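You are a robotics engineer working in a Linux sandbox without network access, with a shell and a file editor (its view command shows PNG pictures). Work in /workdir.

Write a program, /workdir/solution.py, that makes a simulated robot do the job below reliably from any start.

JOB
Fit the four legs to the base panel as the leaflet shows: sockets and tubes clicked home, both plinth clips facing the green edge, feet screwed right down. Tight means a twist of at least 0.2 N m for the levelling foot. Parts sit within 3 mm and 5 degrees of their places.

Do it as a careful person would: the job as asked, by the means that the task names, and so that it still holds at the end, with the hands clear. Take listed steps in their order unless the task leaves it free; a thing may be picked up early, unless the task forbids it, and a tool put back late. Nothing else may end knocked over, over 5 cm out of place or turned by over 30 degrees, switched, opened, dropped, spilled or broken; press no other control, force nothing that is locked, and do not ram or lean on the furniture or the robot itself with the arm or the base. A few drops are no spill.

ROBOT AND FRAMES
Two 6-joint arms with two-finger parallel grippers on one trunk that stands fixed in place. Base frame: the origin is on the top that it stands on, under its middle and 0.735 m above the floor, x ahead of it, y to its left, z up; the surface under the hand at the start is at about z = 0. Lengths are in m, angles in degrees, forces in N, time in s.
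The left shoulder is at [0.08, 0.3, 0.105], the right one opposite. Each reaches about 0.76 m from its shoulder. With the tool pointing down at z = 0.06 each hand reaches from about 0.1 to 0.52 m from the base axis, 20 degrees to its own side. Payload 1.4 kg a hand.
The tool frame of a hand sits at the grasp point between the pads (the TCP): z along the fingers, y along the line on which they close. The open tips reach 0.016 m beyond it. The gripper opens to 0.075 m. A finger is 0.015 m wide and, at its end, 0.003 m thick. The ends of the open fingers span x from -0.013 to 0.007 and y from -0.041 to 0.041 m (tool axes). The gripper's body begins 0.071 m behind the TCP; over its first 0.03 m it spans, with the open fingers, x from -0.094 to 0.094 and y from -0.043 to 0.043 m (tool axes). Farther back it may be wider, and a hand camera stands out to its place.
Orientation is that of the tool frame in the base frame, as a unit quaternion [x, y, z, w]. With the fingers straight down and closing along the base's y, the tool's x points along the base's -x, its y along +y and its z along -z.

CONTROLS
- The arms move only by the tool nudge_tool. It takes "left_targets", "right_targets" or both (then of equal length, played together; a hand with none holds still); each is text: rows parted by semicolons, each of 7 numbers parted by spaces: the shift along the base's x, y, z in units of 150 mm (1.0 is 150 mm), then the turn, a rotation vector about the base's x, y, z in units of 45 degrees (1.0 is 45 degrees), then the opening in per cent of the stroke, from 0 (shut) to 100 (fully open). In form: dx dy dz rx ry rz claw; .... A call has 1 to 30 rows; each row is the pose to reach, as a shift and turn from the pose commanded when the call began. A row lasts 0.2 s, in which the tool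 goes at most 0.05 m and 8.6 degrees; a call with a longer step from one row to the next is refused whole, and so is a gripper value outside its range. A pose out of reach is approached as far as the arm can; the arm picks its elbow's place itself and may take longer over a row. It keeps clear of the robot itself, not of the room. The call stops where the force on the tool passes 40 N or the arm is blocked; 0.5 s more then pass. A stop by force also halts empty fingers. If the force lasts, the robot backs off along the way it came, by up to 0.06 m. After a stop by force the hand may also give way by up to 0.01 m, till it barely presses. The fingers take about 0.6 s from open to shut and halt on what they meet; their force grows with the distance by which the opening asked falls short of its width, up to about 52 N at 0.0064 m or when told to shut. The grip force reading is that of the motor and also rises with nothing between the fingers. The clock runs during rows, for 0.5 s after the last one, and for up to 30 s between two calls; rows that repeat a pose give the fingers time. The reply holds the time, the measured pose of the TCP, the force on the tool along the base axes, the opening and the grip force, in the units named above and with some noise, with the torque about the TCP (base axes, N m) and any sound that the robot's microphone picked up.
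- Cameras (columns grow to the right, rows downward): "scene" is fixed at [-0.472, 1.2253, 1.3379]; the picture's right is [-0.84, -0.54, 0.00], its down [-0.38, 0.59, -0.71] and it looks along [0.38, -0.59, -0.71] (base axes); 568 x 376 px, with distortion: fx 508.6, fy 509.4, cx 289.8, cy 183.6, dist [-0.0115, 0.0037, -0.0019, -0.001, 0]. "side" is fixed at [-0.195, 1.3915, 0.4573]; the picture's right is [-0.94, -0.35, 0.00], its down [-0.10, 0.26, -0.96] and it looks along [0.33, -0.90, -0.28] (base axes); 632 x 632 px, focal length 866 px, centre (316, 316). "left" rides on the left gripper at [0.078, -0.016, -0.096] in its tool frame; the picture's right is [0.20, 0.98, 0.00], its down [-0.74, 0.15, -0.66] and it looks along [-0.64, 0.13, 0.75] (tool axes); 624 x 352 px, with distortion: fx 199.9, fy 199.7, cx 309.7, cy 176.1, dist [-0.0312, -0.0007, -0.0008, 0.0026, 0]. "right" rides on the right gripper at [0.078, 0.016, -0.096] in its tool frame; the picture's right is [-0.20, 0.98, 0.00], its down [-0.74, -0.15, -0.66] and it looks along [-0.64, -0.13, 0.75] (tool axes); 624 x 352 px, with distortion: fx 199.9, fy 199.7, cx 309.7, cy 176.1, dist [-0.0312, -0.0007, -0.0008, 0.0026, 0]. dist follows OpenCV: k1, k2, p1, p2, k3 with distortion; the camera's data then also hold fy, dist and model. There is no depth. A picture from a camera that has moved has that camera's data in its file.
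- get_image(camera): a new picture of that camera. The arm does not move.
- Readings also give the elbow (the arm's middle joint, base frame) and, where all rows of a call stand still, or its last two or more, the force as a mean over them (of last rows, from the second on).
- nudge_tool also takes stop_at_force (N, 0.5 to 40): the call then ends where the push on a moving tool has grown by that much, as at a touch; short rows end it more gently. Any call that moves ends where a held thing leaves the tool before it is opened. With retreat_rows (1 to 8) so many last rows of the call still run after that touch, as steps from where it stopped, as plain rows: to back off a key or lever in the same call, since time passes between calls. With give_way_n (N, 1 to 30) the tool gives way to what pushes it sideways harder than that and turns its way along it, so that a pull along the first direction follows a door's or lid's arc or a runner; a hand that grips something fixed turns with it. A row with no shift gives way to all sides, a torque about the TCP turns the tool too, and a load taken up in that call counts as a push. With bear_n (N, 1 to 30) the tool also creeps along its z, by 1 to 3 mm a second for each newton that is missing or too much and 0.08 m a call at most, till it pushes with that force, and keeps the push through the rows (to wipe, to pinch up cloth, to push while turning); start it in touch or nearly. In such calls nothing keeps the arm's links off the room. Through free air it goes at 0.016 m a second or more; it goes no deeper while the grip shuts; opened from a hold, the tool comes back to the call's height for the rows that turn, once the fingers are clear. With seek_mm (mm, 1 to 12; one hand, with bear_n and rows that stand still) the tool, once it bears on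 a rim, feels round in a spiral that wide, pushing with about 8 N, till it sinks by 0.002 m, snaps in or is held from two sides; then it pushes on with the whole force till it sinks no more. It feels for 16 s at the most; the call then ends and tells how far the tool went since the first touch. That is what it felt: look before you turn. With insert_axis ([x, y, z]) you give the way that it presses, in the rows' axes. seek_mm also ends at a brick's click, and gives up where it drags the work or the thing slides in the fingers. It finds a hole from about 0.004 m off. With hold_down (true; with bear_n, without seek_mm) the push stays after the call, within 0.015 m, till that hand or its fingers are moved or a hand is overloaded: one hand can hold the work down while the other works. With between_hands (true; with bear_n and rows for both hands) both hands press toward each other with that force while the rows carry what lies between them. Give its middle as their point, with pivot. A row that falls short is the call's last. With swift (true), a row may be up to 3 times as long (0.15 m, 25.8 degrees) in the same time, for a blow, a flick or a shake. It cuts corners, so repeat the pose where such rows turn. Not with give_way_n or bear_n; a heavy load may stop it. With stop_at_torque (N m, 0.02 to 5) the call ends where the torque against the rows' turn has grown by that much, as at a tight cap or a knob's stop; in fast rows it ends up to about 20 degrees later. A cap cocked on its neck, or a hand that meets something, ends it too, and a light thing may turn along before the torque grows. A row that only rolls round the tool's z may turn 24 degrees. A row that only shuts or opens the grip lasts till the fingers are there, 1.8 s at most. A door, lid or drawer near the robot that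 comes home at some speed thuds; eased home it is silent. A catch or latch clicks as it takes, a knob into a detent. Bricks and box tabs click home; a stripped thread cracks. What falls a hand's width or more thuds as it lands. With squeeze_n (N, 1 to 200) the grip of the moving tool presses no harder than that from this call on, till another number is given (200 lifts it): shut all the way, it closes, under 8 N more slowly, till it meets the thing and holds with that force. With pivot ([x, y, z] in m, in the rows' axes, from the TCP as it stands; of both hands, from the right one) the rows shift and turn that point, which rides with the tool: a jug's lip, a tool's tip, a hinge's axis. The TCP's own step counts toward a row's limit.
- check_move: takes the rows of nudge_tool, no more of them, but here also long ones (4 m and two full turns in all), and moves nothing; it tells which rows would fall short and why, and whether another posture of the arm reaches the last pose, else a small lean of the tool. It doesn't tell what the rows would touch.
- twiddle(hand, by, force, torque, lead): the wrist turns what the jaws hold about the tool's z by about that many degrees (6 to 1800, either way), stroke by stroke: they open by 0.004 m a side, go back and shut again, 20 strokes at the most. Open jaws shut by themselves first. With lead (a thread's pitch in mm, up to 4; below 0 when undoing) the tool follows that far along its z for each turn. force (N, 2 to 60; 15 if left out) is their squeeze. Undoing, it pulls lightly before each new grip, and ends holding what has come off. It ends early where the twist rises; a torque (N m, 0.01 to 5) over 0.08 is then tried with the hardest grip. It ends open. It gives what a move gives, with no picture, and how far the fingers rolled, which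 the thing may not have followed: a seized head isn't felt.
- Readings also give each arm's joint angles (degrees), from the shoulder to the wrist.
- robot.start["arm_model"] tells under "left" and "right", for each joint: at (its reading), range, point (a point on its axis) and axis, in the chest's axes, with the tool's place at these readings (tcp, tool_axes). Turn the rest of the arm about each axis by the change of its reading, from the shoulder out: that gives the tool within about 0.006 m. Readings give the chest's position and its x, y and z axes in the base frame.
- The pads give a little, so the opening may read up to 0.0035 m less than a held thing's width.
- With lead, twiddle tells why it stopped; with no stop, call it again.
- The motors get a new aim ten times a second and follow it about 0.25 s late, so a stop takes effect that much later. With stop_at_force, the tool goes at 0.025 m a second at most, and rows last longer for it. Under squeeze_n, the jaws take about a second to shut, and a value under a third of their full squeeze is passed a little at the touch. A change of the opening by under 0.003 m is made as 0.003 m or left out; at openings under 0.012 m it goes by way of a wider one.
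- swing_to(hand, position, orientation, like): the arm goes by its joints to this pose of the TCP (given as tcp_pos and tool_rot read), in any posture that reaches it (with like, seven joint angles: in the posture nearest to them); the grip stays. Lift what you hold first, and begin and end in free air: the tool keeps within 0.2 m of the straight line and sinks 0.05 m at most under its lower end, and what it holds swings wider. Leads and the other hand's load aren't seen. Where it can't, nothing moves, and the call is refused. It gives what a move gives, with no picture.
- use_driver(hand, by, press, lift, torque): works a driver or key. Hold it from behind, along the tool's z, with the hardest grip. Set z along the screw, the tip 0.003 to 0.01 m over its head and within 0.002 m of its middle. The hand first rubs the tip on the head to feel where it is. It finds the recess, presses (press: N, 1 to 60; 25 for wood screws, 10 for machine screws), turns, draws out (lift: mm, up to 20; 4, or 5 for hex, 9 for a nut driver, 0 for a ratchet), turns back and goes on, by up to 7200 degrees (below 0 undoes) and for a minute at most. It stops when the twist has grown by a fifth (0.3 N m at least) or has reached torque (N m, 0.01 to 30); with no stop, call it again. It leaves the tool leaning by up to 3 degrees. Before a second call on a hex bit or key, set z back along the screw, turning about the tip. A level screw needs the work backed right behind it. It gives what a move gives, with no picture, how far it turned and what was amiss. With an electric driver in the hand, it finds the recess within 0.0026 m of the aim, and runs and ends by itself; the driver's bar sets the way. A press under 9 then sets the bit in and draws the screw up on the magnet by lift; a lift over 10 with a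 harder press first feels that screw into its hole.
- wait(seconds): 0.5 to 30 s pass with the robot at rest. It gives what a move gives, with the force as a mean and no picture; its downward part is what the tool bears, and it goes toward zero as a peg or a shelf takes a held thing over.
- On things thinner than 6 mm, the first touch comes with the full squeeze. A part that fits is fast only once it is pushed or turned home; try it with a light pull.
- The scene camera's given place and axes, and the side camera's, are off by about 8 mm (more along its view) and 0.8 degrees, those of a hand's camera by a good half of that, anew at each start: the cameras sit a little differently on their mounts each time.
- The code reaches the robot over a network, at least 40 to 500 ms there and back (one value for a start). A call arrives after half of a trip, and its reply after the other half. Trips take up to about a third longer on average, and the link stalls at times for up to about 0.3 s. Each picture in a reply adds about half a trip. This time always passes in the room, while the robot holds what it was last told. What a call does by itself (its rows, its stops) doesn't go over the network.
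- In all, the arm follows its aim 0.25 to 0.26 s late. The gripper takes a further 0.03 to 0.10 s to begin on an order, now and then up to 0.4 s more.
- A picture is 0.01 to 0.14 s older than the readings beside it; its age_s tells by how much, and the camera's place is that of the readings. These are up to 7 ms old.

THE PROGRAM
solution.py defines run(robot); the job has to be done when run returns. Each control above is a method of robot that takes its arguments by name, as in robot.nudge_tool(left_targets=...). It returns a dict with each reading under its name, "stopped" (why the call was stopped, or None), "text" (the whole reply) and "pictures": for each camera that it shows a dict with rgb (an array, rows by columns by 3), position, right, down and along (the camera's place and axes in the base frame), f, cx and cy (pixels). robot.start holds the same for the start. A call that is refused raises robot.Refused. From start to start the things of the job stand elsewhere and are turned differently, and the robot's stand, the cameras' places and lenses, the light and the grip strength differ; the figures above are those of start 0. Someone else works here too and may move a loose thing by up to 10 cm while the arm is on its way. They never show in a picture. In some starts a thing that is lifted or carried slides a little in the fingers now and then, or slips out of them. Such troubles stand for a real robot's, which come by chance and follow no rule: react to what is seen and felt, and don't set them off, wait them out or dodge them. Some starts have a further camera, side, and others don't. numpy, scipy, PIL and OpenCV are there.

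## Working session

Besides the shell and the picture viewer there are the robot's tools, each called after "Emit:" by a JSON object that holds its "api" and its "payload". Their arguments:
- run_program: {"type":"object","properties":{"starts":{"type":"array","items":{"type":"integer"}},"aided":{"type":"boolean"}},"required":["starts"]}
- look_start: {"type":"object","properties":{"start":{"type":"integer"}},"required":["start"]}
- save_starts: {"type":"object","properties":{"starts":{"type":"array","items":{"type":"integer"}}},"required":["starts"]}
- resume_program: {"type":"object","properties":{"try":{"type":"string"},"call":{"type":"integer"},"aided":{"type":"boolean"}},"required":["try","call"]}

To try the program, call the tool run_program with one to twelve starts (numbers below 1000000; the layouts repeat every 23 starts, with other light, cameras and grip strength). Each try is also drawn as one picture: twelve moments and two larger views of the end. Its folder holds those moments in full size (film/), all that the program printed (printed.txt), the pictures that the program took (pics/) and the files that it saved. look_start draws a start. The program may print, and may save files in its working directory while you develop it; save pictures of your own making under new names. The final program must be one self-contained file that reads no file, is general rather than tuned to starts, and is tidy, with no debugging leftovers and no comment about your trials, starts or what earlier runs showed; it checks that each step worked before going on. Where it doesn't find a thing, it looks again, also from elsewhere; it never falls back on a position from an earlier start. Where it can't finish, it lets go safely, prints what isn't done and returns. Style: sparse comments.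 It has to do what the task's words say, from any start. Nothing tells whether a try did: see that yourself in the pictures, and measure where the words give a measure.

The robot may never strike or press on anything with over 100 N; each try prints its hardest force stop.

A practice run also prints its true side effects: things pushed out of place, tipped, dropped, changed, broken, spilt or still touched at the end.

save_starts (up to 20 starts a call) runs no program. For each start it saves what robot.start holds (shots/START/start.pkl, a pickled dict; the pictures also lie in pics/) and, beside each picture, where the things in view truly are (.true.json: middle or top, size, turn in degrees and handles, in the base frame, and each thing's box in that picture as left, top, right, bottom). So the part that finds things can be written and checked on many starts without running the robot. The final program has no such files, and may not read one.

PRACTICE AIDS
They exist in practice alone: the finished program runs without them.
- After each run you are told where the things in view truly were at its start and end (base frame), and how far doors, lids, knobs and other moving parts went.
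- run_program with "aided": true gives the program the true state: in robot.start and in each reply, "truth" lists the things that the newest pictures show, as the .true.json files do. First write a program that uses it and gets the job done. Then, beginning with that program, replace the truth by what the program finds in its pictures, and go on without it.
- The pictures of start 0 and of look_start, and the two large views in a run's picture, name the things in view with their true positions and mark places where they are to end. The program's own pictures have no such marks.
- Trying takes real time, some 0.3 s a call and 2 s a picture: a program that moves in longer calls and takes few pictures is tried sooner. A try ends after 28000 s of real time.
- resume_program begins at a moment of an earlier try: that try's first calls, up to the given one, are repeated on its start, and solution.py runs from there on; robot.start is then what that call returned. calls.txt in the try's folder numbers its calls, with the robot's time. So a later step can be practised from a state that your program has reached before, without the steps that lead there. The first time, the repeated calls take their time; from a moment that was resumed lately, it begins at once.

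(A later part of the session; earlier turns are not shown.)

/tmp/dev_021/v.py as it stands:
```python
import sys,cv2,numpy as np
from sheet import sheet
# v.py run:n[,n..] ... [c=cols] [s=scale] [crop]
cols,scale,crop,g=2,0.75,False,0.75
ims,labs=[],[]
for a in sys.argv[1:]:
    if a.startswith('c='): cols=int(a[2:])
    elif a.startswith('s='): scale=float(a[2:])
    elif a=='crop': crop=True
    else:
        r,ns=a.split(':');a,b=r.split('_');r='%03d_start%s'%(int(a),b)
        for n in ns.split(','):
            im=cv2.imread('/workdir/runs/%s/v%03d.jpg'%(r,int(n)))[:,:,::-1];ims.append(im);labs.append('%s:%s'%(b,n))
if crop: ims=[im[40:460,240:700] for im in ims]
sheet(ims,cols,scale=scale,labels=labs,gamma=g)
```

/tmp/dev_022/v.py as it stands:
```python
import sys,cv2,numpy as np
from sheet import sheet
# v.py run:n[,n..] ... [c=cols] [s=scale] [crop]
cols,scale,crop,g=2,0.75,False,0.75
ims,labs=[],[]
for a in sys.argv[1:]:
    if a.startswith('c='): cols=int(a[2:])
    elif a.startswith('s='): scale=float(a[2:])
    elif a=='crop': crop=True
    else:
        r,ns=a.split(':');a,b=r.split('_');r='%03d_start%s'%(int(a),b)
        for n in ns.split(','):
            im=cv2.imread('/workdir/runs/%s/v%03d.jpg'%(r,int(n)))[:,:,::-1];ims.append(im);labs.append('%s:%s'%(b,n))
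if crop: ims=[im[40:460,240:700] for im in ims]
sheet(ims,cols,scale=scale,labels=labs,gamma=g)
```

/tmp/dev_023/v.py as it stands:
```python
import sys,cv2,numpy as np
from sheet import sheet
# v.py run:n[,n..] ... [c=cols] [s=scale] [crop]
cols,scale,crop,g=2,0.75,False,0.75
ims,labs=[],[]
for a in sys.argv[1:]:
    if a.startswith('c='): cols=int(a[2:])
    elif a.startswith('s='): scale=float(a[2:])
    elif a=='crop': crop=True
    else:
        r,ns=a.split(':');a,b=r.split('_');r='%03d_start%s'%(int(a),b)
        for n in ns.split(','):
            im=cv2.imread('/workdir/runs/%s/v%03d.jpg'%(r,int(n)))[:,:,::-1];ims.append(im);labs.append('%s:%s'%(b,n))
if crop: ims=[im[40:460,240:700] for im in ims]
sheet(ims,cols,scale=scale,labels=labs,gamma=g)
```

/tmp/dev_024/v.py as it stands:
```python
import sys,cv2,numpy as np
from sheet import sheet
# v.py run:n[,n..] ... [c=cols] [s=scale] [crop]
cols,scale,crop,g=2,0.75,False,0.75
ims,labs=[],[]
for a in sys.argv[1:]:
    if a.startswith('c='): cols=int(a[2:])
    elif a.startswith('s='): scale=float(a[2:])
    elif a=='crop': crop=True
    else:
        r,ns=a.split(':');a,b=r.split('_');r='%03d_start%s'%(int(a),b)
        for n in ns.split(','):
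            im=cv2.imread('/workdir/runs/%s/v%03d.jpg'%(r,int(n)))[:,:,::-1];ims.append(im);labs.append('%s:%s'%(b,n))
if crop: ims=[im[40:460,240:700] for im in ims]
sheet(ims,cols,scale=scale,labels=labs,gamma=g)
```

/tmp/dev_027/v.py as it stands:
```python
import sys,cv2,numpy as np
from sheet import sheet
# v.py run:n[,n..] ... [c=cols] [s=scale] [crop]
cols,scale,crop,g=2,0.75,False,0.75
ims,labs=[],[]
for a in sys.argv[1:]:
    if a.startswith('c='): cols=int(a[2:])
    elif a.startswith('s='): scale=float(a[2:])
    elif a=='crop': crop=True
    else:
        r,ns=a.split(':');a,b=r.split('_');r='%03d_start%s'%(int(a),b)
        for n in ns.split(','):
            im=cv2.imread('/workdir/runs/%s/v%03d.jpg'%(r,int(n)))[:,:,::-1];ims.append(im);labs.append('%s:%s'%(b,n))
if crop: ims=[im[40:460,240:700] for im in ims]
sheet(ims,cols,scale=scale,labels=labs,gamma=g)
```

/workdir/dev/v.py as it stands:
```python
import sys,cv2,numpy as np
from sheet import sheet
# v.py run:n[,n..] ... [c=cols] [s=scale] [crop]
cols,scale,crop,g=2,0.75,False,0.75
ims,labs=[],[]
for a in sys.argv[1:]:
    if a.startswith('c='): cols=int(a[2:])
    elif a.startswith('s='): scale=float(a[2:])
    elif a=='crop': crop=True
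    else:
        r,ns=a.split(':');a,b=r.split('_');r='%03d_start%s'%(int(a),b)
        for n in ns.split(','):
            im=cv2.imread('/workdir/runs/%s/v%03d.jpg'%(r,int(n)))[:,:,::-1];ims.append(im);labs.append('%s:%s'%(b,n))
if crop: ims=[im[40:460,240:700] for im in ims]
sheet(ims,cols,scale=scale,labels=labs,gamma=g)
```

```bash
cd /workdir/dev; python3 v.py 27_109:207,210,212,219,252,257 c=2 s=0.7
```

```text
(no output)
```

View /workdir/tmp/m.png

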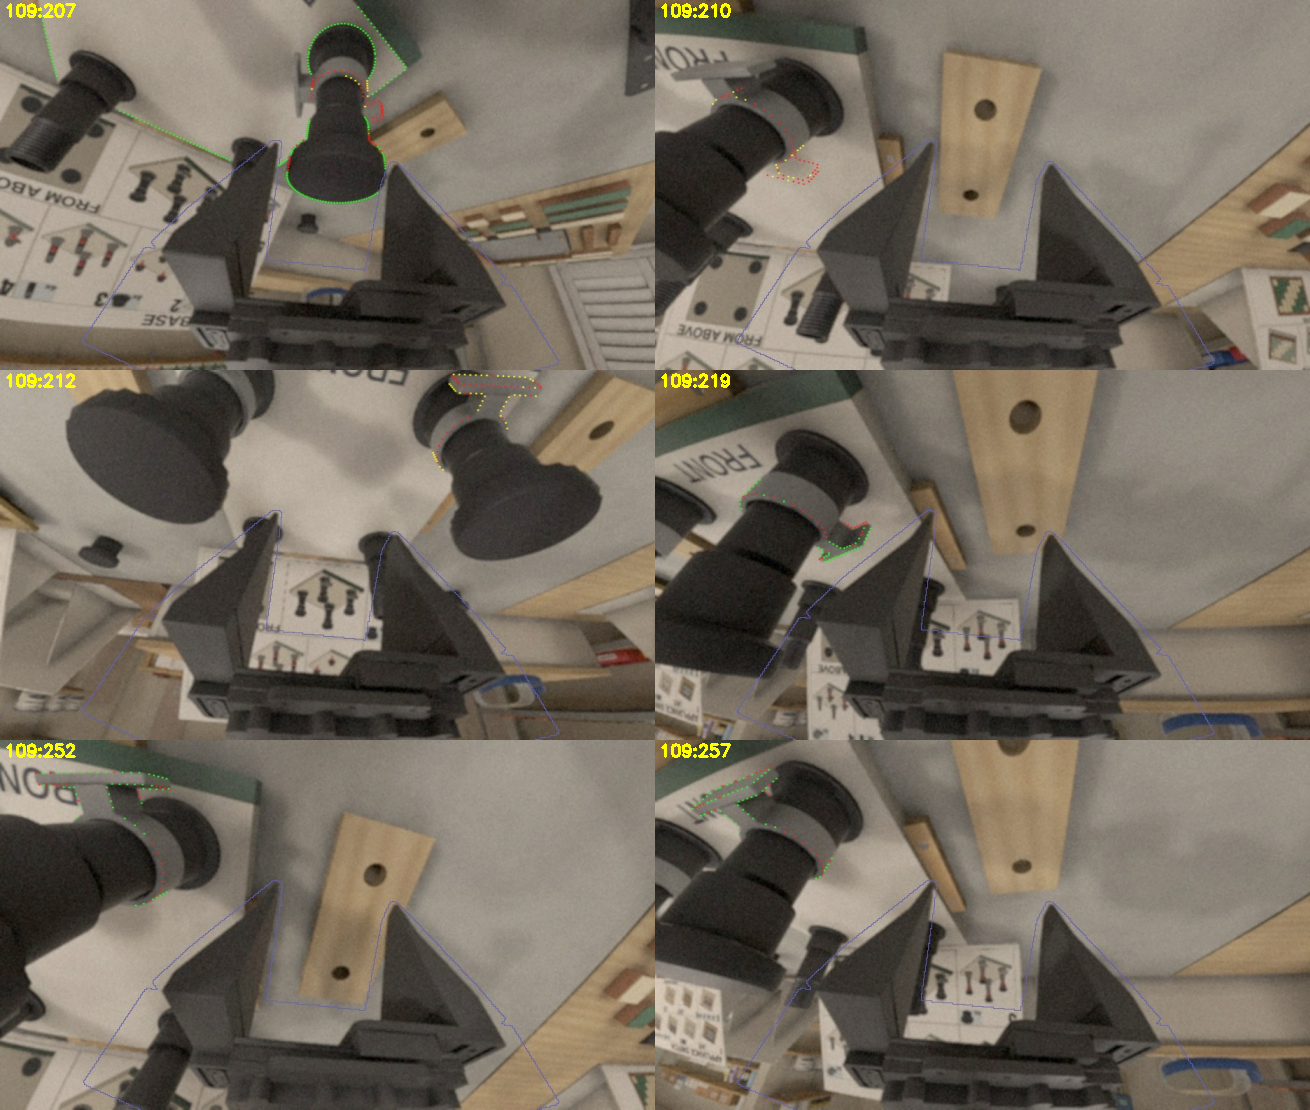

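```bash
cd /workdir/dev; for d in ../runs/02[247]_*; do echo "${d:8} $(grep -E " plate [01] " $d/notes.txt | awk '{printf "%s%s:%.0f/%.0f@%.0f ", substr($5,1,1),$4,$6,$7,$8}' | cut -c1-230)"; done
```

```text
022_start0 F0:6/-14@-104 T0:10/-28@-105 T0:12/-10@11 T0:10/-17@0 T1:25/-17@-83 T1:9/-14@12 T1:16/-15@-0 T0:7/-17@-0 T1:12/-14@-1 
022_start1 
022_start10 F0:8/-13@-108 F0:4/-31@-108 F0:13/-43@-108 T0:12/-17@82 T0:9/-17@9 T0:9/-17@1 F1:4/-14@-60 T1:28/-22@-60 T1:10/-16@12 T1:14/-10@1 T0:11/-19@1 T1:11/-18@-0 
022_start11 F0:-0/-20@-102 T0:6/-33@-102 F0:-4/-15@165 T0:-18/-40@8 T0:-3/-22@0 T1:15/-17@-67 T1:19/-12@12 T1:21/-13@1 T0:7/-12@1 T1:24/-10@-0 
022_start12 F0:12/-17@-99 T0:16/-30@-98 T0:13/-18@8 T0:-0/-22@-0 T1:6/-15@-108 T1:23/-13@13 T1:13/-12@0 T0:4/-18@0 T1:26/-13@-1 
022_start15 T0:21/-15@-87 F0:-3/-19@171 T0:-13/-38@9 T0:15/-14@0 T1:9/-19@-71 F1:-1/-16@14 T1:3/-32@12 T1:4/-11@-0 T0:8/-14@-0 T1:16/-11@-1 
022_start18 T0:10/-11@-117 F0:-2/-15@9 T0:-2/-30@7 T0:2/-18@-1 T1:9/-17@-101 F1:-2/-16@164 T1:-10/-31@8 T1:14/-11@1 F0:3/-8@2 T0:18/-26@0 T1:12/-13@0 
022_start4 T0:17/-14@-86 F0:-6/-19@-176 F0:-18/-36@129 T0:-14/-55@10 T0:8/-16@0 T1:11/-18@-46 T1:5/-13@11 T1:8/-15@-0 T0:11/-12@1 T1:18/-13@-0 
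022_start5 T0:5/-15@-115 T0:23/-13@11 T0:20/-13@-1 T1:21/-20@-87 T1:9/-14@10 T1:23/-14@1 T0:24/-10@-0 T1:23/-12@0 
022_start6 F0:10/-17@-102 T0:27/-33@-102 T0:0/-21@10 T0:-2/-22@1 T1:14/-19@-78 T1:16/-15@14 T1:17/-14@-0 T0:2/-22@1 T1:14/-18@0 
022_start8 F0:17/-13@-106 T0:30/-24@-107 T0:17/-13@11 T0:9/-8@-2 T1:24/-11@-122 T1:9/-14@10 T1:14/-11@-1 T0:19/-11@-2 T1:15/-10@-0 
022_start9 F0:10/-6@-87 T0:21/-16@-87 T0:6/-9@12 T0:9/-8@-1 T1:14/-11@-57 T1:18/-10@13 T1:18/-5@0 T0:11/-8@-0 T1:18/-8@1 
024_start47 T0:17/-12@-100 F0:4/-12@8 T0:17/-29@8 T0:13/-14@1 T1:7/-18@-87 T1:5/-16@11 T1:5/-14@-1 T0:12/-17@1 T1:24/-13@-0 
024_start48 T1:14/-3@0 T0:7/-13@-102 T0:-1/-18@9 T0:12/-16@1 T1:13/-16@-108 F1:1/-12@14 F1:-2/-32@14 F1:9/-46@14 T1:0/-18@-159 T1:-1/-22@11 F1:10/-12@0 T1:29/-26@0 T0:11/-10@0 T1:15/-16@-1 
024_start49 T0:2/-16@-119 T0:12/-19@10 F0:13/-14@-2 T0:19/-33@-2 F1:-4/-22@-80 T1:11/-39@-78 F1:11/-16@10 F1:17/-32@10 T1:29/-47@10 T1:4/-20@0 T0:5/-20@-2 T1:16/-14@-0 
024_start53 
024_start59 F0:-1/-14@-81 T0:2/-32@-84 F0:-0/-12@168 F0:-8/-26@-129 F0:-18/-42@12 F0:-3/-14@-160 T0:4/-35@-156 T0:8/-13@11 T0:10/-10@-1 T1:4/-17@-52 T1:11/-18@12 F1:-7/-22@-3 T1:-3/-42@0 T0:10/-14@-1 T1:11/-16@0 
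024_start60 F0:-40/-47@-0 F0:-76/-85@0 F0:-122/-133@0 T1:22/-24@-1 T0:9/-16@-109 T0:17/-12@11 T0:5/-12@-0 T1:-4/-22@-66 F1:2/-16@12 T1:17/-26@12 F1:-0/-15@172 T1:6/-31@-1 F0:8/-11@-3 T0:27/-23@-1 T1:11/-13@-1 
024_start62 T0:11/-21@0 F0:9/-10@-108 T0:17/-26@-109 T0:2/-14@10 T0:17/-13@1 T1:19/-15@-73 T1:16/-15@12 T1:21/-13@-1 T0:12/-15@1 T1:18/-8@-0 
024_start63 T0:11/-14@-85 F0:0/-10@170 F0:-6/-19@18 T0:-9/-30@11 T0:4/-16@1 T1:18/-17@-109 T1:-0/-21@11 T1:6/-21@-0 T0:10/-12@1 F1:3/-19@2 T1:20/-33@-1 
024_start65 F0:14/-13@-92 F0:14/-30@-92 F0:18/-45@-92 F0:7/-17@104 T0:4/-43@101 T0:8/-14@9 F0:12/-14@0 F0:25/-30@-0 T0:27/-49@-1 F1:15/-16@-63 T1:44/-27@-62 F1:-8/-20@170 F1:-28/-44@120 F1:-42/-59@15 F1:-9/-22@-159 T1:-5/-36@-156 F1:-7/-21@15
024_start66 F0:-6/-21@-110 T0:-7/-33@-108 F0:2/-13@170 T0:-1/-31@7 T0:7/-17@0 F1:12/-15@-96 T1:26/-27@-96 T1:17/-14@10 T1:23/-11@-2 T0:10/-18@0 T1:16/-12@-2 
024_start67 T0:19/-23@-11 T0:19/-10@-118 F0:7/-7@14 T0:22/-24@11 T0:12/-14@1 T1:23/-16@-85 F1:-7/-21@180 T1:-19/-40@12 T1:18/-12@-1 T0:13/-13@0 T1:14/-12@-1 
024_start68 T0:21/-17@-96 T0:15/-12@10 T0:-7/-23@1 T1:20/-19@-80 T1:16/-18@11 T1:11/-17@0 T0:12/-8@-1 T1:17/-11@1 
027_start100 T0:9/-11@-107 T0:10/-17@9 T0:8/-13@-0 T1:15/-10@-125 T1:14/-14@11 T1:13/-18@-1 T0:8/-14@-1 T1:14/-14@-1 
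027_start101 T0:-4/-18@0 F0:10/-13@-104 T0:25/-29@-105 T0:2/-17@10 T0:22/-14@-1 F1:1/-18@-52 T1:27/-31@-53 T1:17/-13@10 T1:15/-18@1 T0:21/-16@-1 T1:19/-15@1 
027_start102 T0:15/-16@-95 T0:11/-19@9 T0:13/-19@1 T1:11/-23@-63 T1:24/-16@11 T1:23/-11@0 T0:2/-18@1 T1:15/-13@0 
027_start103 T0:17/-15@-96 F0:-1/-13@162 F0:-10/-31@-150 T0:-19/-47@9 T0:11/-16@-0 F1:12/-11@-99 T1:33/-26@-99 F1:-3/-17@159 T1:-11/-32@10 T1:7/-13@-0 T0:10/-14@-1 T1:15/-6@1 
027_start104 T0:9/-12@-105 F0:-3/-16@154 T0:2/-32@11 T0:14/-15@2 T1:20/-16@-72 T1:7/-14@13 T1:24/-9@-0 T0:11/-11@1 T1:20/-14@-0 
027_start105 F0:13/-13@-105 T0:15/-29@-107 T0:1/-16@11 T0:18/-14@-1 T1:17/-15@-125 T1:6/-13@11 T1:23/-13@-1 T0:25/-10@-1 T1:21/-17@-2 
027_start106 T0:6/-10@-70 F0:-2/-15@15 T0:-7/-37@11 T0:8/-7@1 T1:13/-17@-72 F1:-4/-17@156 F1:-17/-34@156 T1:-22/-51@11 F1:-1/-16@2 T1:5/-32@1 T0:5/-14@1 T1:9/-15@0 
027_start107 T0:4/-15@-1 T0:11/-14@-98 T0:2/-15@-172 T0:6/-16@-168 F0:1/-13@165 T0:-2/-33@9 T0:-2/-18@1 T1:14/-16@-65 T1:17/-12@11 T1:19/-14@-1 T0:6/-12@-0 T1:18/-13@-0 
027_start108 F0:9/-9@-105 F0:19/-22@-105 T0:36/-33@-105 T0:6/-14@9 T0:12/-7@0 F1:5/-14@-108 T1:28/-29@-109 T1:15/-14@12 T1:14/-13@-1 T0:11/-14@-0 T1:14/-13@-0 
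027_start109 T0:10/-9@-0 F0:4/-5@-90 F0:8/-10@-88 F0:12/-30@-88 T0:8/-14@103 F0:3/-9@92 T0:6/-26@8 T0:16/-9@1 T1:19/-7@-108 F1:-6/-17@168 F1:-15/-31@168 F1:-24/-41@6 F1:11/-8@-162 T1:27/-13@-161 F1:-2/-14@-170 F1:-15/-28@9 F1:-20/-46@8 F1:6/-1
027_start110 F0:11/-11@-123 T0:21/-26@-123 F0:-8/-23@162 T0:-3/-43@11 T0:7/-14@-1 T1:19/-15@-56 T1:8/-19@12 T1:17/-17@0 T0:14/-19@-0 F1:6/-14@-2 T1:19/-29@-0 
027_start122 T0:16/-17@-97 T0:18/-16@9 T0:18/-9@-2 T1:11/-20@-77 T1:-4/-22@12 T1:17/-16@-0 F0:4/-14@-2 F0:11/-24@-2 T0:40/-39@-2 T1:17/-17@-0 
```

```bash
cd /workdir/dev; wc -l kin.py vis.py shapes.py world.py find.py arm.py room.py cell.py plan.py job.py debug.py; cat job.py
```

```text
   190 kin.py
   180 vis.py
    50 shapes.py
   189 world.py
   203 find.py
   247 arm.py
   109 room.py
   228 cell.py
   133 plan.py
   558 job.py
   110 debug.py
  2197 total


# The job

HALF = {'socket': 0.022, 'tube': 0.0535, 'clip': 0.009, 'foot': 0.021}
HOLES = {'socket': (2, 3, 0, 1), 'tube': (2, 3, 0, 1), 'clip': (0, 1), 'foot': (0, 1, 2, 3)}
CORNERS = 'front right', 'front left', 'back right', 'back left'
PITCH, BOTTOMED, TIGHT, PRESS = 0.003, 0.17, 0.29, 28
SHOULDER_HEIGHT = 0.046


class Seat:
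    """Where one part of one leg belongs; the part first meets the leg when it is higher by entry."""
    LEVEL = {'socket': 0.010, 'tube': 0.058, 'clip': 0.041, 'foot': 0.104}
    ENTRY = {'socket': 0.012, 'tube': 0.0275, 'clip': 0.0795, 'foot': 0.0285}

    def __init__(self, panel, kind, hole):
        self.panel, self.kind, self.hole, self.below, self.part = panel, kind, hole, [], None
        self.done, self.unsure, self.presses = False, False, 0
        self.T = pose(rz(np.pi), Panel.holes[hole] + self.LEVEL[kind] * EZ)
        self.entry = self.ENTRY[kind]
        self.release = {'clip': 0.006, 'foot': 0.011}.get(kind, 0.0)
        self.push = {'socket': 0.8, 'tube': 0.2}.get(kind, 0.0)

    def __str__(self):
        return 'the %s %s' % (CORNERS[self.hole], self.kind)

    @property
    def pose(self):
        return self.panel.T @ self.T

    def miss(self, part):
        """The part's lower end sideways, its height above its place, and its lean."""
        T = inv(self.pose) @ part.pose
        return np.r_[apply(T, -HALF[self.kind] * EZ)[:2], T[2, 3], T[:2, 2]]

    def entered(self, part):
        miss = self.miss(part)
        return np.linalg.norm(miss[:2]) < 0.004 and miss[2] < self.entry - 0.0045

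    def guesses(self, anywhere):
        """The poses that the part can have on its leg, in the frame of its place."""
        if self.kind == 'clip':
            return np.vstack([pose(rz(np.arange(0, 360, 1.5) * DEG), z * EZ) for z in (0, SHOULDER_HEIGHT, 0.032)[:1 + 2 * anywhere]])
        return shift(np.arange(0, self.entry, 0.0005)[:, None] * EZ)

    def turned(self):
        T = inv(self.pose) @ self.part.pose
        return np.arctan2(T[1, 0], T[0, 0])


class Wrench:
    """A hand at a foot, with the turns that it can give it in one stroke."""

    def __init__(self, arm, seat, hold, start, length):
        self.arm, self.seat, self.hold, self.start, self.length = arm, seat, hold, start, length

    def tool(self, angles, sunk=0.0):
        height = np.maximum(self.seat.miss(self.seat.part)[2] - sunk, 0) + 0 * angles
        return raised(self.seat.pose @ pose(rz(self.start - angles)), height[..., None]) @ self.hold

    def turn(self, angle, down, aside=0.0):
        """Turn the gripped foot clockwise, bearing on it with these forces; gives the twist at the end."""
        arm, point = self.arm, self.seat.part.pose[:3, 3]
        angles = np.linspace(0, angle, 2 + int(angle / (8 * DEG)))[1:]
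        path = arm.readings_for(self.tool(angles, PITCH * angles / (2 * np.pi)))
        plain = np.array(arm.lead(path))
        force = aside * unit((point - arm_base(arm.hand)) * [1, 1, 0]) - down * EZ
        push = arm.pushing(path, point, force) - path
        share = next((k for k in np.linspace(1, 0.05, 20) if arm.allowed(plain + k * push, path, MOST_OVERREACH - 0.006).all()), 0)
        arm.play(arm.rows(plain + share * push, 0.9))
        resistance = arm.torque[2]
        note('stroke', angle / DEG, down * share, aside, twist(inv(self.tool(angle)) @ arm.pose) * MM, arm.force, arm.torque, arm.width)
        if down > 4:
            arm.play(arm.rows([path[-1]], 0.6))
        return resistance


class Job(Cell):
    def __init__(self, robot):
        super().__init__(robot)
        self.seats, self.seat, self.snags, self.attempt, self.rests, self.trouble = [], None, [], None, None, None

    def snag_cost(self, part, arm, grasp):
        """Ways that went wrong before are the less welcome."""
        return sum(3.0 * (a is arm) + 5.0 * (a is arm and g is grasp) for p, a, g in self.snags if np.linalg.norm(p - part.pose[:3, 3]) < 0.02)

    def choose(self, seats):
        """The part, arm and grasp for the first seat, such that all of these seats are served best, and the cost of that grasp."""
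        kind = seats[0].kind
        loose = [p for p in self.parts if p.kind == kind and p.parent is None]
        ways = [(arm, grasp) for arm in self.arms for grasp in GRASPS[kind]]
        picks = np.array([[pick_costs(self, arm, part, grasp).min() + self.snag_cost(part, arm, grasp) for arm, grasp in ways] for part in loose])
        places = np.array([[seat_costs(self, arm, loose[0], grasp, seat).min() for arm, grasp in ways] for seat in seats])
        one_armed = (places.reshape(len(seats), 1, 2, -1).min(3) + picks.reshape(len(loose), 2, -1).min(2)).min(2)
        costs = np.minimum((places[:, None] + picks).min(2), np.minimum(one_armed + REGRASP, 4 * REGRASP))
        costs[0] += NEVER * (picks.min(1) >= NEVER)
        j = linear_sum_assignment(costs)[1][0]
        note('choose', costs)
        part, total, self.rests = loose[j], picks[j] + places[0], None
        if total.min() > REGRASP:
            *self.rests, to_go = detours(self, part, ways, places[0])
            total = picks[j] + to_go
        return part, *ways[total.argmin()], picks[j, total.argmin()] if total.min() < NEVER else NEVER

    def confirm(self, arm, part):
        """See that a loose part is still where it was."""
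        part.loosen(part.unrest())
        if not self.observe(arm, [part])[part].sound:
            self.drop(part)
            raise Halted('the %s has moved' % part.kind)

    def shove(self, part, most):
        """Push a part that is hard to grip a little way over the table; tells whether there was a way to that costs no more than most."""
        options = [o for o in pushes(self, part, self.rng) if o[0] < most]
        if options:
            _, arm, start, end = min(options, key=lambda o: o[0])
            note('shove', _, arm.hand, start[:3, 3], end[:3, 3])
            before = part.pose[:3, 3]
            self.park(arm.other)
            self.travel(arm, arm.readings_for(backed(start, 0.055)), 0.0)
            self.confirm(arm, part)
            offset = shift(part.pose[:3, 3] - before)
            self.drop(part)
            arm.low = True
            arm.slide(offset @ start)
            if arm.align(np.eye(4), offset @ start, np.r_[[0.0025] * 3, [4 * DEG] * 3], tries=7) == 7:
                raise Halted('the fingers do not get behind the %s' % part.kind)
            arm.slide(offset @ end, 0.15)
            self.withdraw(arm)
        return bool(options)

    def reach(self, arm, part, grasp, turn):
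        """Bring the open fingers round the part."""
        def tool():
            return part.pose @ turn @ grasp.T

        note('reach', arm.hand, part.kind, part.pose[:3, 3], 'tilt', grasp.tilt)
        self.attempt = part.pose[:3, 3], arm, grasp
        self.park(arm.other)
        self.travel(arm, arm.readings_for(backed(tool(), 0.055)), grasp.opening)
        tolerance = np.r_[0.0015, 0.002, 0.0012, [3 * DEG] * 3]
        if part.parent is None:
            self.confirm(arm, part)
        else:
            self.observe(arm, [part])
        arm.low = True
        arm.slide(backed(tool(), 0.003))
        arm.align(np.eye(4), tool(), tolerance)
        if not self.observe(arm, [part])[part].sound and part.parent is None:
            self.rematch(arm.shot, part, 1.5 * part.unrest(), 0.7)
        if arm.align(np.eye(4), tool(), 1.3 * tolerance) == MOST_MOVES and part.parent is None:
            raise Halted('the fingers do not get round the %s' % part.kind)

    def clasp(self, arm, part, grasp, turn):
        arm.grip(0.0, 200)
        arm.wait()
        note('gripped', arm.width, twist(inv(part.pose @ turn @ grasp.T) @ arm.pose) * MM)
        if abs(arm.width + 0.001 - grasp.width) > 0.005:
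            if part.parent is None:
                self.drop(part)
            raise Halted('the fingers missed the %s' % part.kind)
        part.T = part.T @ turn
        part.attach(arm)
        arm.held, arm.grasp, arm.held_width = part, grasp, arm.width
        part.loosen(np.r_[0.0007, 0.006, 0.0007, 5 * DEG, DEG, 5 * DEG])
        axis = part.T[:3, 2]
        part.bind(np.array([np.r_[EY, 0, 0, 0], np.r_[0, 0, 0, np.cross(axis, EY)]]),
                  np.array([inv(grasp.T)[1, 3] - part.T[1, 3], -axis[1]]), [0.0002, 0.4 * DEG])

    def fetch(self, seats):
        kind = seats[0].kind
        if self.missing(kind):
            self.search(kind)
        if not any(p.kind == kind and p.parent is None for p in self.parts):
            raise Halted('no %s was found' % kind)
        part, arm, grasp, cost = self.choose(seats)
        if cost > 40 and self.shove(part, cost - REGRASP):
            return
        if cost >= NEVER:
            raise Halted('no %s can be reached' % kind)
        turn = TURNS[pick_costs(self, arm, part, grasp).argmin()]
        self.reach(arm, part, grasp, turn)
        self.clasp(arm, part, grasp, turn)
        arm.lift(raised(arm.pose, 0.03))
        arm.low, arm.tries = False, 0
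        self.check_hold(arm)

    def check_hold(self, arm):
        """See how the part sits in the fingers; it may have slid."""
        part = arm.held
        part.loosen(np.r_[0.0003, 0, 0.0003, 0, 0.3 * DEG, 0])
        fit = self.observe(arm, [part])[part]
        if arm.lost_hold():
            raise Halted('the %s slipped out' % part.kind)
        if not fit.sound:
            fit = self.rematch(arm.shot, part, np.r_[0.004, 0, 0.004, 0, 10 * DEG, 0], max(0.72, fit.quality + 0.15))
        note('in hand', arm.width, twist(part.T @ arm.grasp.T) * MM, fit.sound)

    def withdraw(self, arm, upward=False):
        arm.lift(raised(arm.pose, 0.09) if upward else backed(arm.pose, 0.055))
        arm.low = False

    def let_go(self, arm, parent):
        part, arm.held = arm.held, None
        part.attach(parent)
        part.loosen(spread(0.001, 0.001, 1, 1))
        arm.ease()
        arm.grip(arm.grasp.opening)
        self.withdraw(arm, parent and part.kind == 'clip')

    def put_down(self, arm):
        """Lay the held part where it can be taken up again in a better way."""
        part = arm.held
        poses, rest = self.rests or (resting_places(self, part), 0)
        costs = stances(self, arm, part.kind, poses, inv(part.T), arm.grasp.opening, [part]) + np.reshape(rest, (-1, 1))
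        if costs.min(initial=NEVER) >= NEVER:
            self.rests = None
            raise Halted('there is no room to put the %s down' % part.kind)
        i, k = np.unravel_index(costs.argmin(), costs.shape)
        note('put down', costs.min(), poses[i][:3, 3], poses[i][:3, 2])
        goal = poses[i] @ TURNS[k]
        self.travel(arm, arm.readings_for(raised(goal, 0.03) @ inv(part.T)))
        self.check_hold(arm)
        arm.low = True
        arm.slide(raised(goal, 0.008) @ inv(part.T))
        arm.align(part.T, goal, np.r_[0.005, 0.005, 0.003, 2 * DEG, 2 * DEG, 6 * DEG], hover=0.006)
        arm.sink(part.pose[:3, 3], part.pose[2, 3] - goal[2, 3] + 0.001)
        self.let_go(arm, None)
        part.T = pose(goal[:3, :3], np.r_[part.T[:2, 3], goal[2, 3]])
        self.belief.reset(part.slot, part.unrest())
        self.observe(arm, [part])

    def engage(self, arm, seat, turn, height, slack):
        """Line the held part up over what it meets at this height above its place, and lower it a little way in."""
        part, tip = arm.held, shift(-HALF[seat.kind] * EZ)
        tolerance = np.r_[slack, slack, 0.003, 1.5 * DEG, 1.5 * DEG, (2 if part.kind == 'clip' else 6) * DEG]
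        for offset in (0, 0, EX, -EX, EY, -EY):
            goal = seat.pose @ turn @ shift(0.0015 * offset * np.ones(3))
            arm.slide(raised(goal, height + 0.009) @ inv(part.T), 0.3)
            for _ in range(3):
                self.check_hold(arm)
                if arm.align(part.T @ tip, raised(goal, height) @ tip, tolerance, hover=0.006) == 0:
                    break
            note('hover', seat.miss(part) * MM[:5])
            arm.sink(part.pose[:3, 3], seat.miss(part)[2] - height + 0.003)
            note('sunk', seat.miss(part) * MM[:5], arm.force)
            if np.linalg.norm((inv(goal) @ part.pose @ tip)[:2, 3]) < 0.001 + 2 * slack:
                arm.bear(arm.readings_for(raised(goal, height - 0.012) @ inv(part.T)), part.pose[:3, 3], 6 * (part.kind == 'socket'))
                note('tried', seat.miss(part) * MM[:5], arm.force)
                if seat.miss(part)[2] < height - 0.0045:
                    return
        raise Halted('the %s does not go in' % part.kind)

    def press_home(self, arm, seat, turn):
        """Push harder and harder till the part snaps in."""
        part = arm.held
        q = arm.readings_for(seat.pose @ turn @ inv(part.T))
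        from_side = abs(arm.grasp.tilt) > 50 and not seat.presses
        for force in (3, 12, 17, 22, 27) + (32, 36) * (not from_side):
            given = arm.bear(q, seat.pose[:3, 3], force)
            note('push', given, seat.miss(part) * MM[:5], arm.force, arm.width)
            if 'snap' in arm.heard or given < force:
                break
        arm.bear(q, seat.pose[:3, 3], 0, 0.3)
        seat.presses += 1

    def thread_clip(self, arm, seat):
        """Lead the clip over the tube's shoulder and down to the socket."""
        part = arm.held
        if seat.miss(part)[2] > SHOULDER_HEIGHT:
            self.engage(arm, seat, np.eye(4), SHOULDER_HEIGHT, 0.0007)
        for height in (0.02, 0.005):
            arm.slide(raised(seat.pose, height) @ inv(part.T), 0.15)
            self.check_hold(arm)
            note('clip', seat.miss(part) * MM[:5], seat.turned() / DEG, arm.force)
        arm.align(part.T, raised(seat.pose, 0.003), np.r_[0.0015, 0.0015, 0.003, 2 * DEG, 2 * DEG, 1.5 * DEG], tries=4)

    def settle(self, arm, seat, turn, length=0.0):
        """Bring the held part, which is on its leg, as far as this grip can, and let go of it."""
        part = arm.held
        if part.kind == 'clip':
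            self.thread_clip(arm, seat)
        elif part.kind == 'foot':
            arm.bear(arm.readings_for(raised(seat.pose @ turn, seat.release) @ inv(part.T)), part.pose[:3, 3], 1)
            self.check_hold(arm)
            if length:
                Wrench(arm, seat, inv(part.T), twist(turn)[5], length).turn(length, 2)
        else:
            self.press_home(arm, seat, turn)
        self.leave(arm, seat)

    def deliver(self, arm, seat):
        part = arm.held
        costs = seat_costs(self, arm, part, arm.grasp, seat, inv(part.T))
        note('deliver', seat.hole, costs.min())
        arm.tries += 1
        if arm.tries > 2 or costs.min() > (3 * REGRASP if self.rests is None else self.rests[1].min()):
            return self.put_down(arm)
        start, length = sweep(costs) if part.kind == 'foot' and costs.min() < 20 else (costs.argmin() * 10 * DEG, 0)
        turn = pose(rz(start))
        self.travel(arm, arm.readings_for(raised(seat.pose @ turn, seat.entry + 0.025) @ inv(part.T)))
        self.check_hold(arm)
        arm.low = True
        self.engage(arm, seat, turn, seat.entry, 0.001 if part.kind == 'clip' else 0.0006)
        seat.part, part.below = part, seat.below
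        self.settle(arm, seat, turn, length)

    def leave(self, arm, seat):
        self.panel.loosen(spread(0.0004, 0, 0, 0.1))
        self.let_go(arm, self.panel)
        self.review(seat, arm)

    def locate(self, seat, anywhere=True):
        """Look from up to three sides for where the part is on its leg; tells whether it was plainly seen."""
        part, guesses, scores = seat.part, seat.guesses(anywhere), 0
        others, part.T = [p for p in self.parts if p is not part], seat.T
        for arm in self.inspect(part, 3):
            self.observe(arm, without=part)
            scores = scores + np.array([evidence(arm.shot, inv(arm.camera), part.shape, seat.pose @ guess, others) for guess in guesses])
            part.T = seat.T @ guesses[scores.argmax()]
            resting = part.kind == 'clip' and seat.miss(part)[2] < 0.001
            self.belief.reset(part.slot, spread(0.0006, 0.0003, 0.5, 2) if resting else spread(0.0025, 0.003, 3, 2))
            if part.kind == 'clip':
                seen = scores.max() > np.median(scores) + 15 and self.match(arm.shot, [part])[part].sound
            else:
                seen = self.match(arm.shot, [part], 0.75)[part].sound
            note('plate', seat.hole, seen, scores.max(), np.median(scores), seat.turned() / DEG, seat.miss(part) * MM[:5])
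            note('truth', None, part)
            if seen:
                return True
        return False

    def review(self, seat, arm=None):
        """See where the part on the leg has got to, first with the hand that has just left it."""
        part = seat.part
        snapped, height = any('snap' in a.heard for a in self.arms), max(seat.miss(part)[2], 0)
        if snapped or part.kind == 'clip' and height < 0.012:
            height = 0.0
        part.T = raised(seat.T @ pose(rz(seat.turned())), height)
        self.belief.reset(part.slot, spread(0.0004, 0.0003, 0.5, 1) if snapped else spread(0.0008, 0.002, 1.2, 1.5))
        seen = arm and self.observe(arm, [part])[part].sound or snapped or self.locate(seat)
        note('left', seen, seat.miss(part) * MM[:5], seat.turned() / DEG)
        note('truth', arm, part)
        seat.unsure = False
        if not seen:
            seat.part = None
            self.drop(part)
        elif part.kind == 'clip':
            seat.done = seat.miss(part)[2] < 0.002
        elif part.kind != 'foot':
            seat.done = snapped or seat.miss(part)[2] < 0.001 and seat.presses > 1

    def take_up(self, seat):
        """Take a part that stands on its leg in the best grasp for the rest of the work."""
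        part = seat.part
        if part.kind != 'clip':
            part.T = raised(seat.T, seat.miss(part)[2])
        options = [(pick_costs(self, arm, part, grasp, push=2.0 * (seat.push > 0))[0] + self.snag_cost(part, arm, grasp), arm, grasp)
                   for arm in self.arms for grasp in GRASPS[part.kind] if not grasp.by_wall]
        costs, arm, grasp = min(options, key=lambda o: o[0].min())
        if costs.min() >= NEVER:
            raise Halted('%s cannot be reached' % seat)
        turn = TURNS[costs.argmin()]
        self.reach(arm, part, grasp, turn)
        self.clasp(arm, part, grasp, turn)
        self.snags.append(self.attempt)
        self.settle(arm, seat, turn)

    def wrench_for(self, seat, firm=False):
        """Bring a hand to the foot in the way that gives the longest strokes or, if firm, the hardest pressure."""
        part, options = seat.part, []
        for arm in self.arms:
            for grasp in (g for g in GRASPS['foot'] if -30 <= g.tilt <= 50):
                costs = stances(self, arm, 'foot', [seat.pose], grasp.T, grasp.opening, [part, *seat.below], seat.miss(part)[2], 0.0)[0]
                Q = np.nan_to_num(arm.readings_for(seat.pose @ TURNS @ grasp.T))
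                for force in range(PRESS, 10, -2) if firm else (0,):
                    start, length = sweep(costs + NEVER * ~arm.can_press(Q, seat.pose[:3, 3], force), 7 if firm else 17)
                    if length > 25 * DEG:
                        options.append((length / DEG + 15 * force - 0.25 * abs(grasp.tilt) - 3 * self.snag_cost(part, arm, grasp), arm, grasp, start, length))
        if not options:
            raise Halted('there is no room to turn %s' % seat)
        _, arm, grasp, start, length = max(options, key=lambda o: o[0])
        note('screw', arm.hand, grasp.tilt, start / DEG, length / DEG, firm)
        part.T = pose(seat.T[:3, :3], part.T[:3, 3])
        self.reach(arm, part, grasp, pose(rz(start)))
        return Wrench(arm, seat, grasp.T, start, length)

    def wind(self, wrench, angle, down=2, aside=0):
        """One stroke on the foot; gives the twist that it met."""
        arm, seat, part = wrench.arm, wrench.seat, wrench.seat.part
        arm.grip(0.0, 200 if down > 4 else 30)
        if abs(arm.width - 0.0565) > 0.004:
            raise Halted('the fingers missed %s' % seat)
        resistance = wrench.turn(angle, down, aside)
        arm.grip(STROKE)
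        part.T = raised(part.T, -np.clip(seat.miss(part)[2], 0, PITCH * angle / (2 * np.pi)))
        part.loosen(spread(0.0005, 0.001, 0.3, 0))
        for other in seat.below:
            other.loosen(spread(0.0002, 0, 0.2, 0))
        return resistance

    def rewind(self, wrench, angle):
        """Swing the open hand back for the next stroke, and see how low the foot is."""
        arm, part = wrench.arm, wrench.seat.part
        arm.follow(arm.readings_for(wrench.tool(np.linspace(angle, 0, 2 + int(angle / (8 * DEG)))[1:])))
        self.observe(arm, [part])
        note('foot', wrench.seat.miss(part) * MM[:5])
        note('truth', arm, part)
        arm.align(np.eye(4), wrench.tool(0.0), np.r_[0.0025, 0.0025, 0.002, 2.5 * DEG, 2.5 * DEG, 3 * DEG], tries=4)

    def run_down(self, seat):
        """Turn the foot lightly till it is nearly down."""
        wrench, heights = self.wrench_for(seat), [seat.miss(seat.part)[2]]
        per_turn = int(np.ceil(2 * np.pi / wrench.length))
        while heights[-1] > 0.0012 and (len(heights) <= per_turn or heights[-1] < heights[-1 - per_turn] - PITCH / 3):
            self.wind(wrench, wrench.length)
            self.rewind(wrench, wrench.length)
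            heights.append(seat.miss(seat.part)[2])
        self.withdraw(wrench.arm)

    def tighten(self, seat):
        """Turn the foot while pressing the leg on the panel, so that the leg only spins under more than the twist wanted."""
        wrench, twists = self.wrench_for(seat, True), [0.0]
        while True:
            spins = sum(t > BOTTOMED for t in twists)
            twists.append(self.wind(wrench, wrench.length, PRESS, np.clip(3 * (spins - 1), 0, 6)))
            if spins and np.mean(twists[-2:]) > TIGHT:
                break
            if spins > 4 or len(twists) * wrench.length > 600 * DEG:
                raise Halted('%s turns but does not get tight' % seat)
            self.rewind(wrench, wrench.length)
        note('tight', seat.hole, np.array(twists))
        self.withdraw(wrench.arm)

    def screw(self, seat):
        if seat.miss(seat.part)[2] > 0.002:
            self.run_down(seat)
        self.tighten(seat)
        if seat.miss(seat.part)[2] > 0.0035:
            raise Halted('%s jams before it is down' % seat)
        seat.done = True

    def face_clip(self, seat):
        """Tightening spins the leg and its clip; spin them on, the tightening way, till the plate faces the green edge again."""
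        foot = next(s for s in self.seats if s.kind == 'foot' and s.hole == seat.hole)
        for _ in range(8):
            seen = self.locate(seat, False)
            seat.done = seen and abs(seat.turned()) < 2.5 * DEG
            if seat.done:
                return
            left = seat.turned() % (2 * np.pi) if seen else np.pi
            left += DEG if left < 40 * DEG else -8 * DEG
            wrench = self.wrench_for(foot)
            strokes = int(np.ceil(left / wrench.length))
            for k in range(strokes):
                if k:
                    self.rewind(wrench, left / strokes)
                self.wind(wrench, left / strokes)
            self.withdraw(wrench.arm)
        raise Halted('%s does not face the green edge' % seat)

    def recover(self):
        """Get the hands into free air after a step that went wrong."""
        seat = self.seat
        for arm in self.arms:
            arm.wait()
            arm.resync()
            part = arm.held
            if arm.lost_hold() and np.linalg.norm(seat.miss(part)[:2]) < 0.015 or part and arm.low and seat.entered(part):
                seat.part, part.below = part, seat.below
            if part and part is seat.part:
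                self.leave(arm, seat)
            elif arm.lost_hold():
                self.drop(part)
                arm.held = None
            if arm.low:
                arm.low = False
                if arm.held:
                    arm.lift(raised(arm.pose, 0.03))
                else:
                    arm.ease()
                    arm.grip(max(arm.opening, min(arm.width + 0.016, STROKE)))
                    self.withdraw(arm)

    def persist(self, step, done, most):
        """Repeat a step till it is done, recovering from whatever goes wrong."""
        for _ in range(most):
            try:
                self.recover() if self.trouble else step()
                self.trouble = None
            except Halted as why:
                note('TROUBLE', why)
                self.snags += [self.attempt] if self.attempt else []
                self.trouble, self.attempt = why, None
                if self.seat:
                    self.seat.unsure = True
            if done() and not self.trouble:
                return
        raise Halted(self.trouble or 'gave up on %s' % self.seat)

    def advance(self):
        seat, holder = self.seat, next((arm for arm in self.arms if arm.held), None)
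        if holder:
            self.deliver(holder, seat)
        elif seat.part is None:
            self.fetch([s for s in self.seats if s.kind == seat.kind and not s.done])
        elif seat.unsure:
            self.review(seat)
        elif seat.kind == 'foot':
            self.screw(seat)
        else:
            self.take_up(seat)

    def check_clip(self, seat):
        self.seat, seat.done = seat, False
        self.persist(lambda: self.face_clip(seat), lambda: seat.done, 6)

    def work(self):
        if not self.seats:
            self.persist(self.survey, lambda: self.floor == 0, 6)
            self.seats = [Seat(self.panel, kind, hole) for kind, holes in HOLES.items() for hole in holes]
        clips = [s for s in self.seats if s.kind == 'clip']
        for seat in self.seats:
            if not seat.done:
                note('checkpoint', self)
                for arm in self.arms:
                    arm.heard = ''
                self.seat, seat.below = seat, [s.part for s in self.seats if s.hole == seat.hole and s.done]
                self.persist(self.advance, lambda: seat.done, 30)
                if seat.kind == 'foot' and seat.hole < len(clips):
                    self.check_clip(clips[seat.hole])
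        note('checkpoint', self)
        for seat in clips:
            self.check_clip(seat)

    def wind_up(self):
        """Leave the hands empty and clear."""
        def step():
            for arm in self.arms:
                if arm.held:
                    self.put_down(arm)
            for arm in self.arms:
                self.park(arm)

        self.rests = None
        self.persist(step, lambda: all(parked(arm) and not arm.held for arm in self.arms), 8)


def run(robot):
    job = Job(robot)
    for stage in (job.work, job.wind_up):
        try:
            stage()
        except Halted as why:
            print('Stopped:', why)
    undone = [str(seat) for seat in job.seats if not seat.done] if job.seats else ['the whole job']
    print('Not done: ' + ', '.join(undone) if undone else 'All four legs are fitted.')
```

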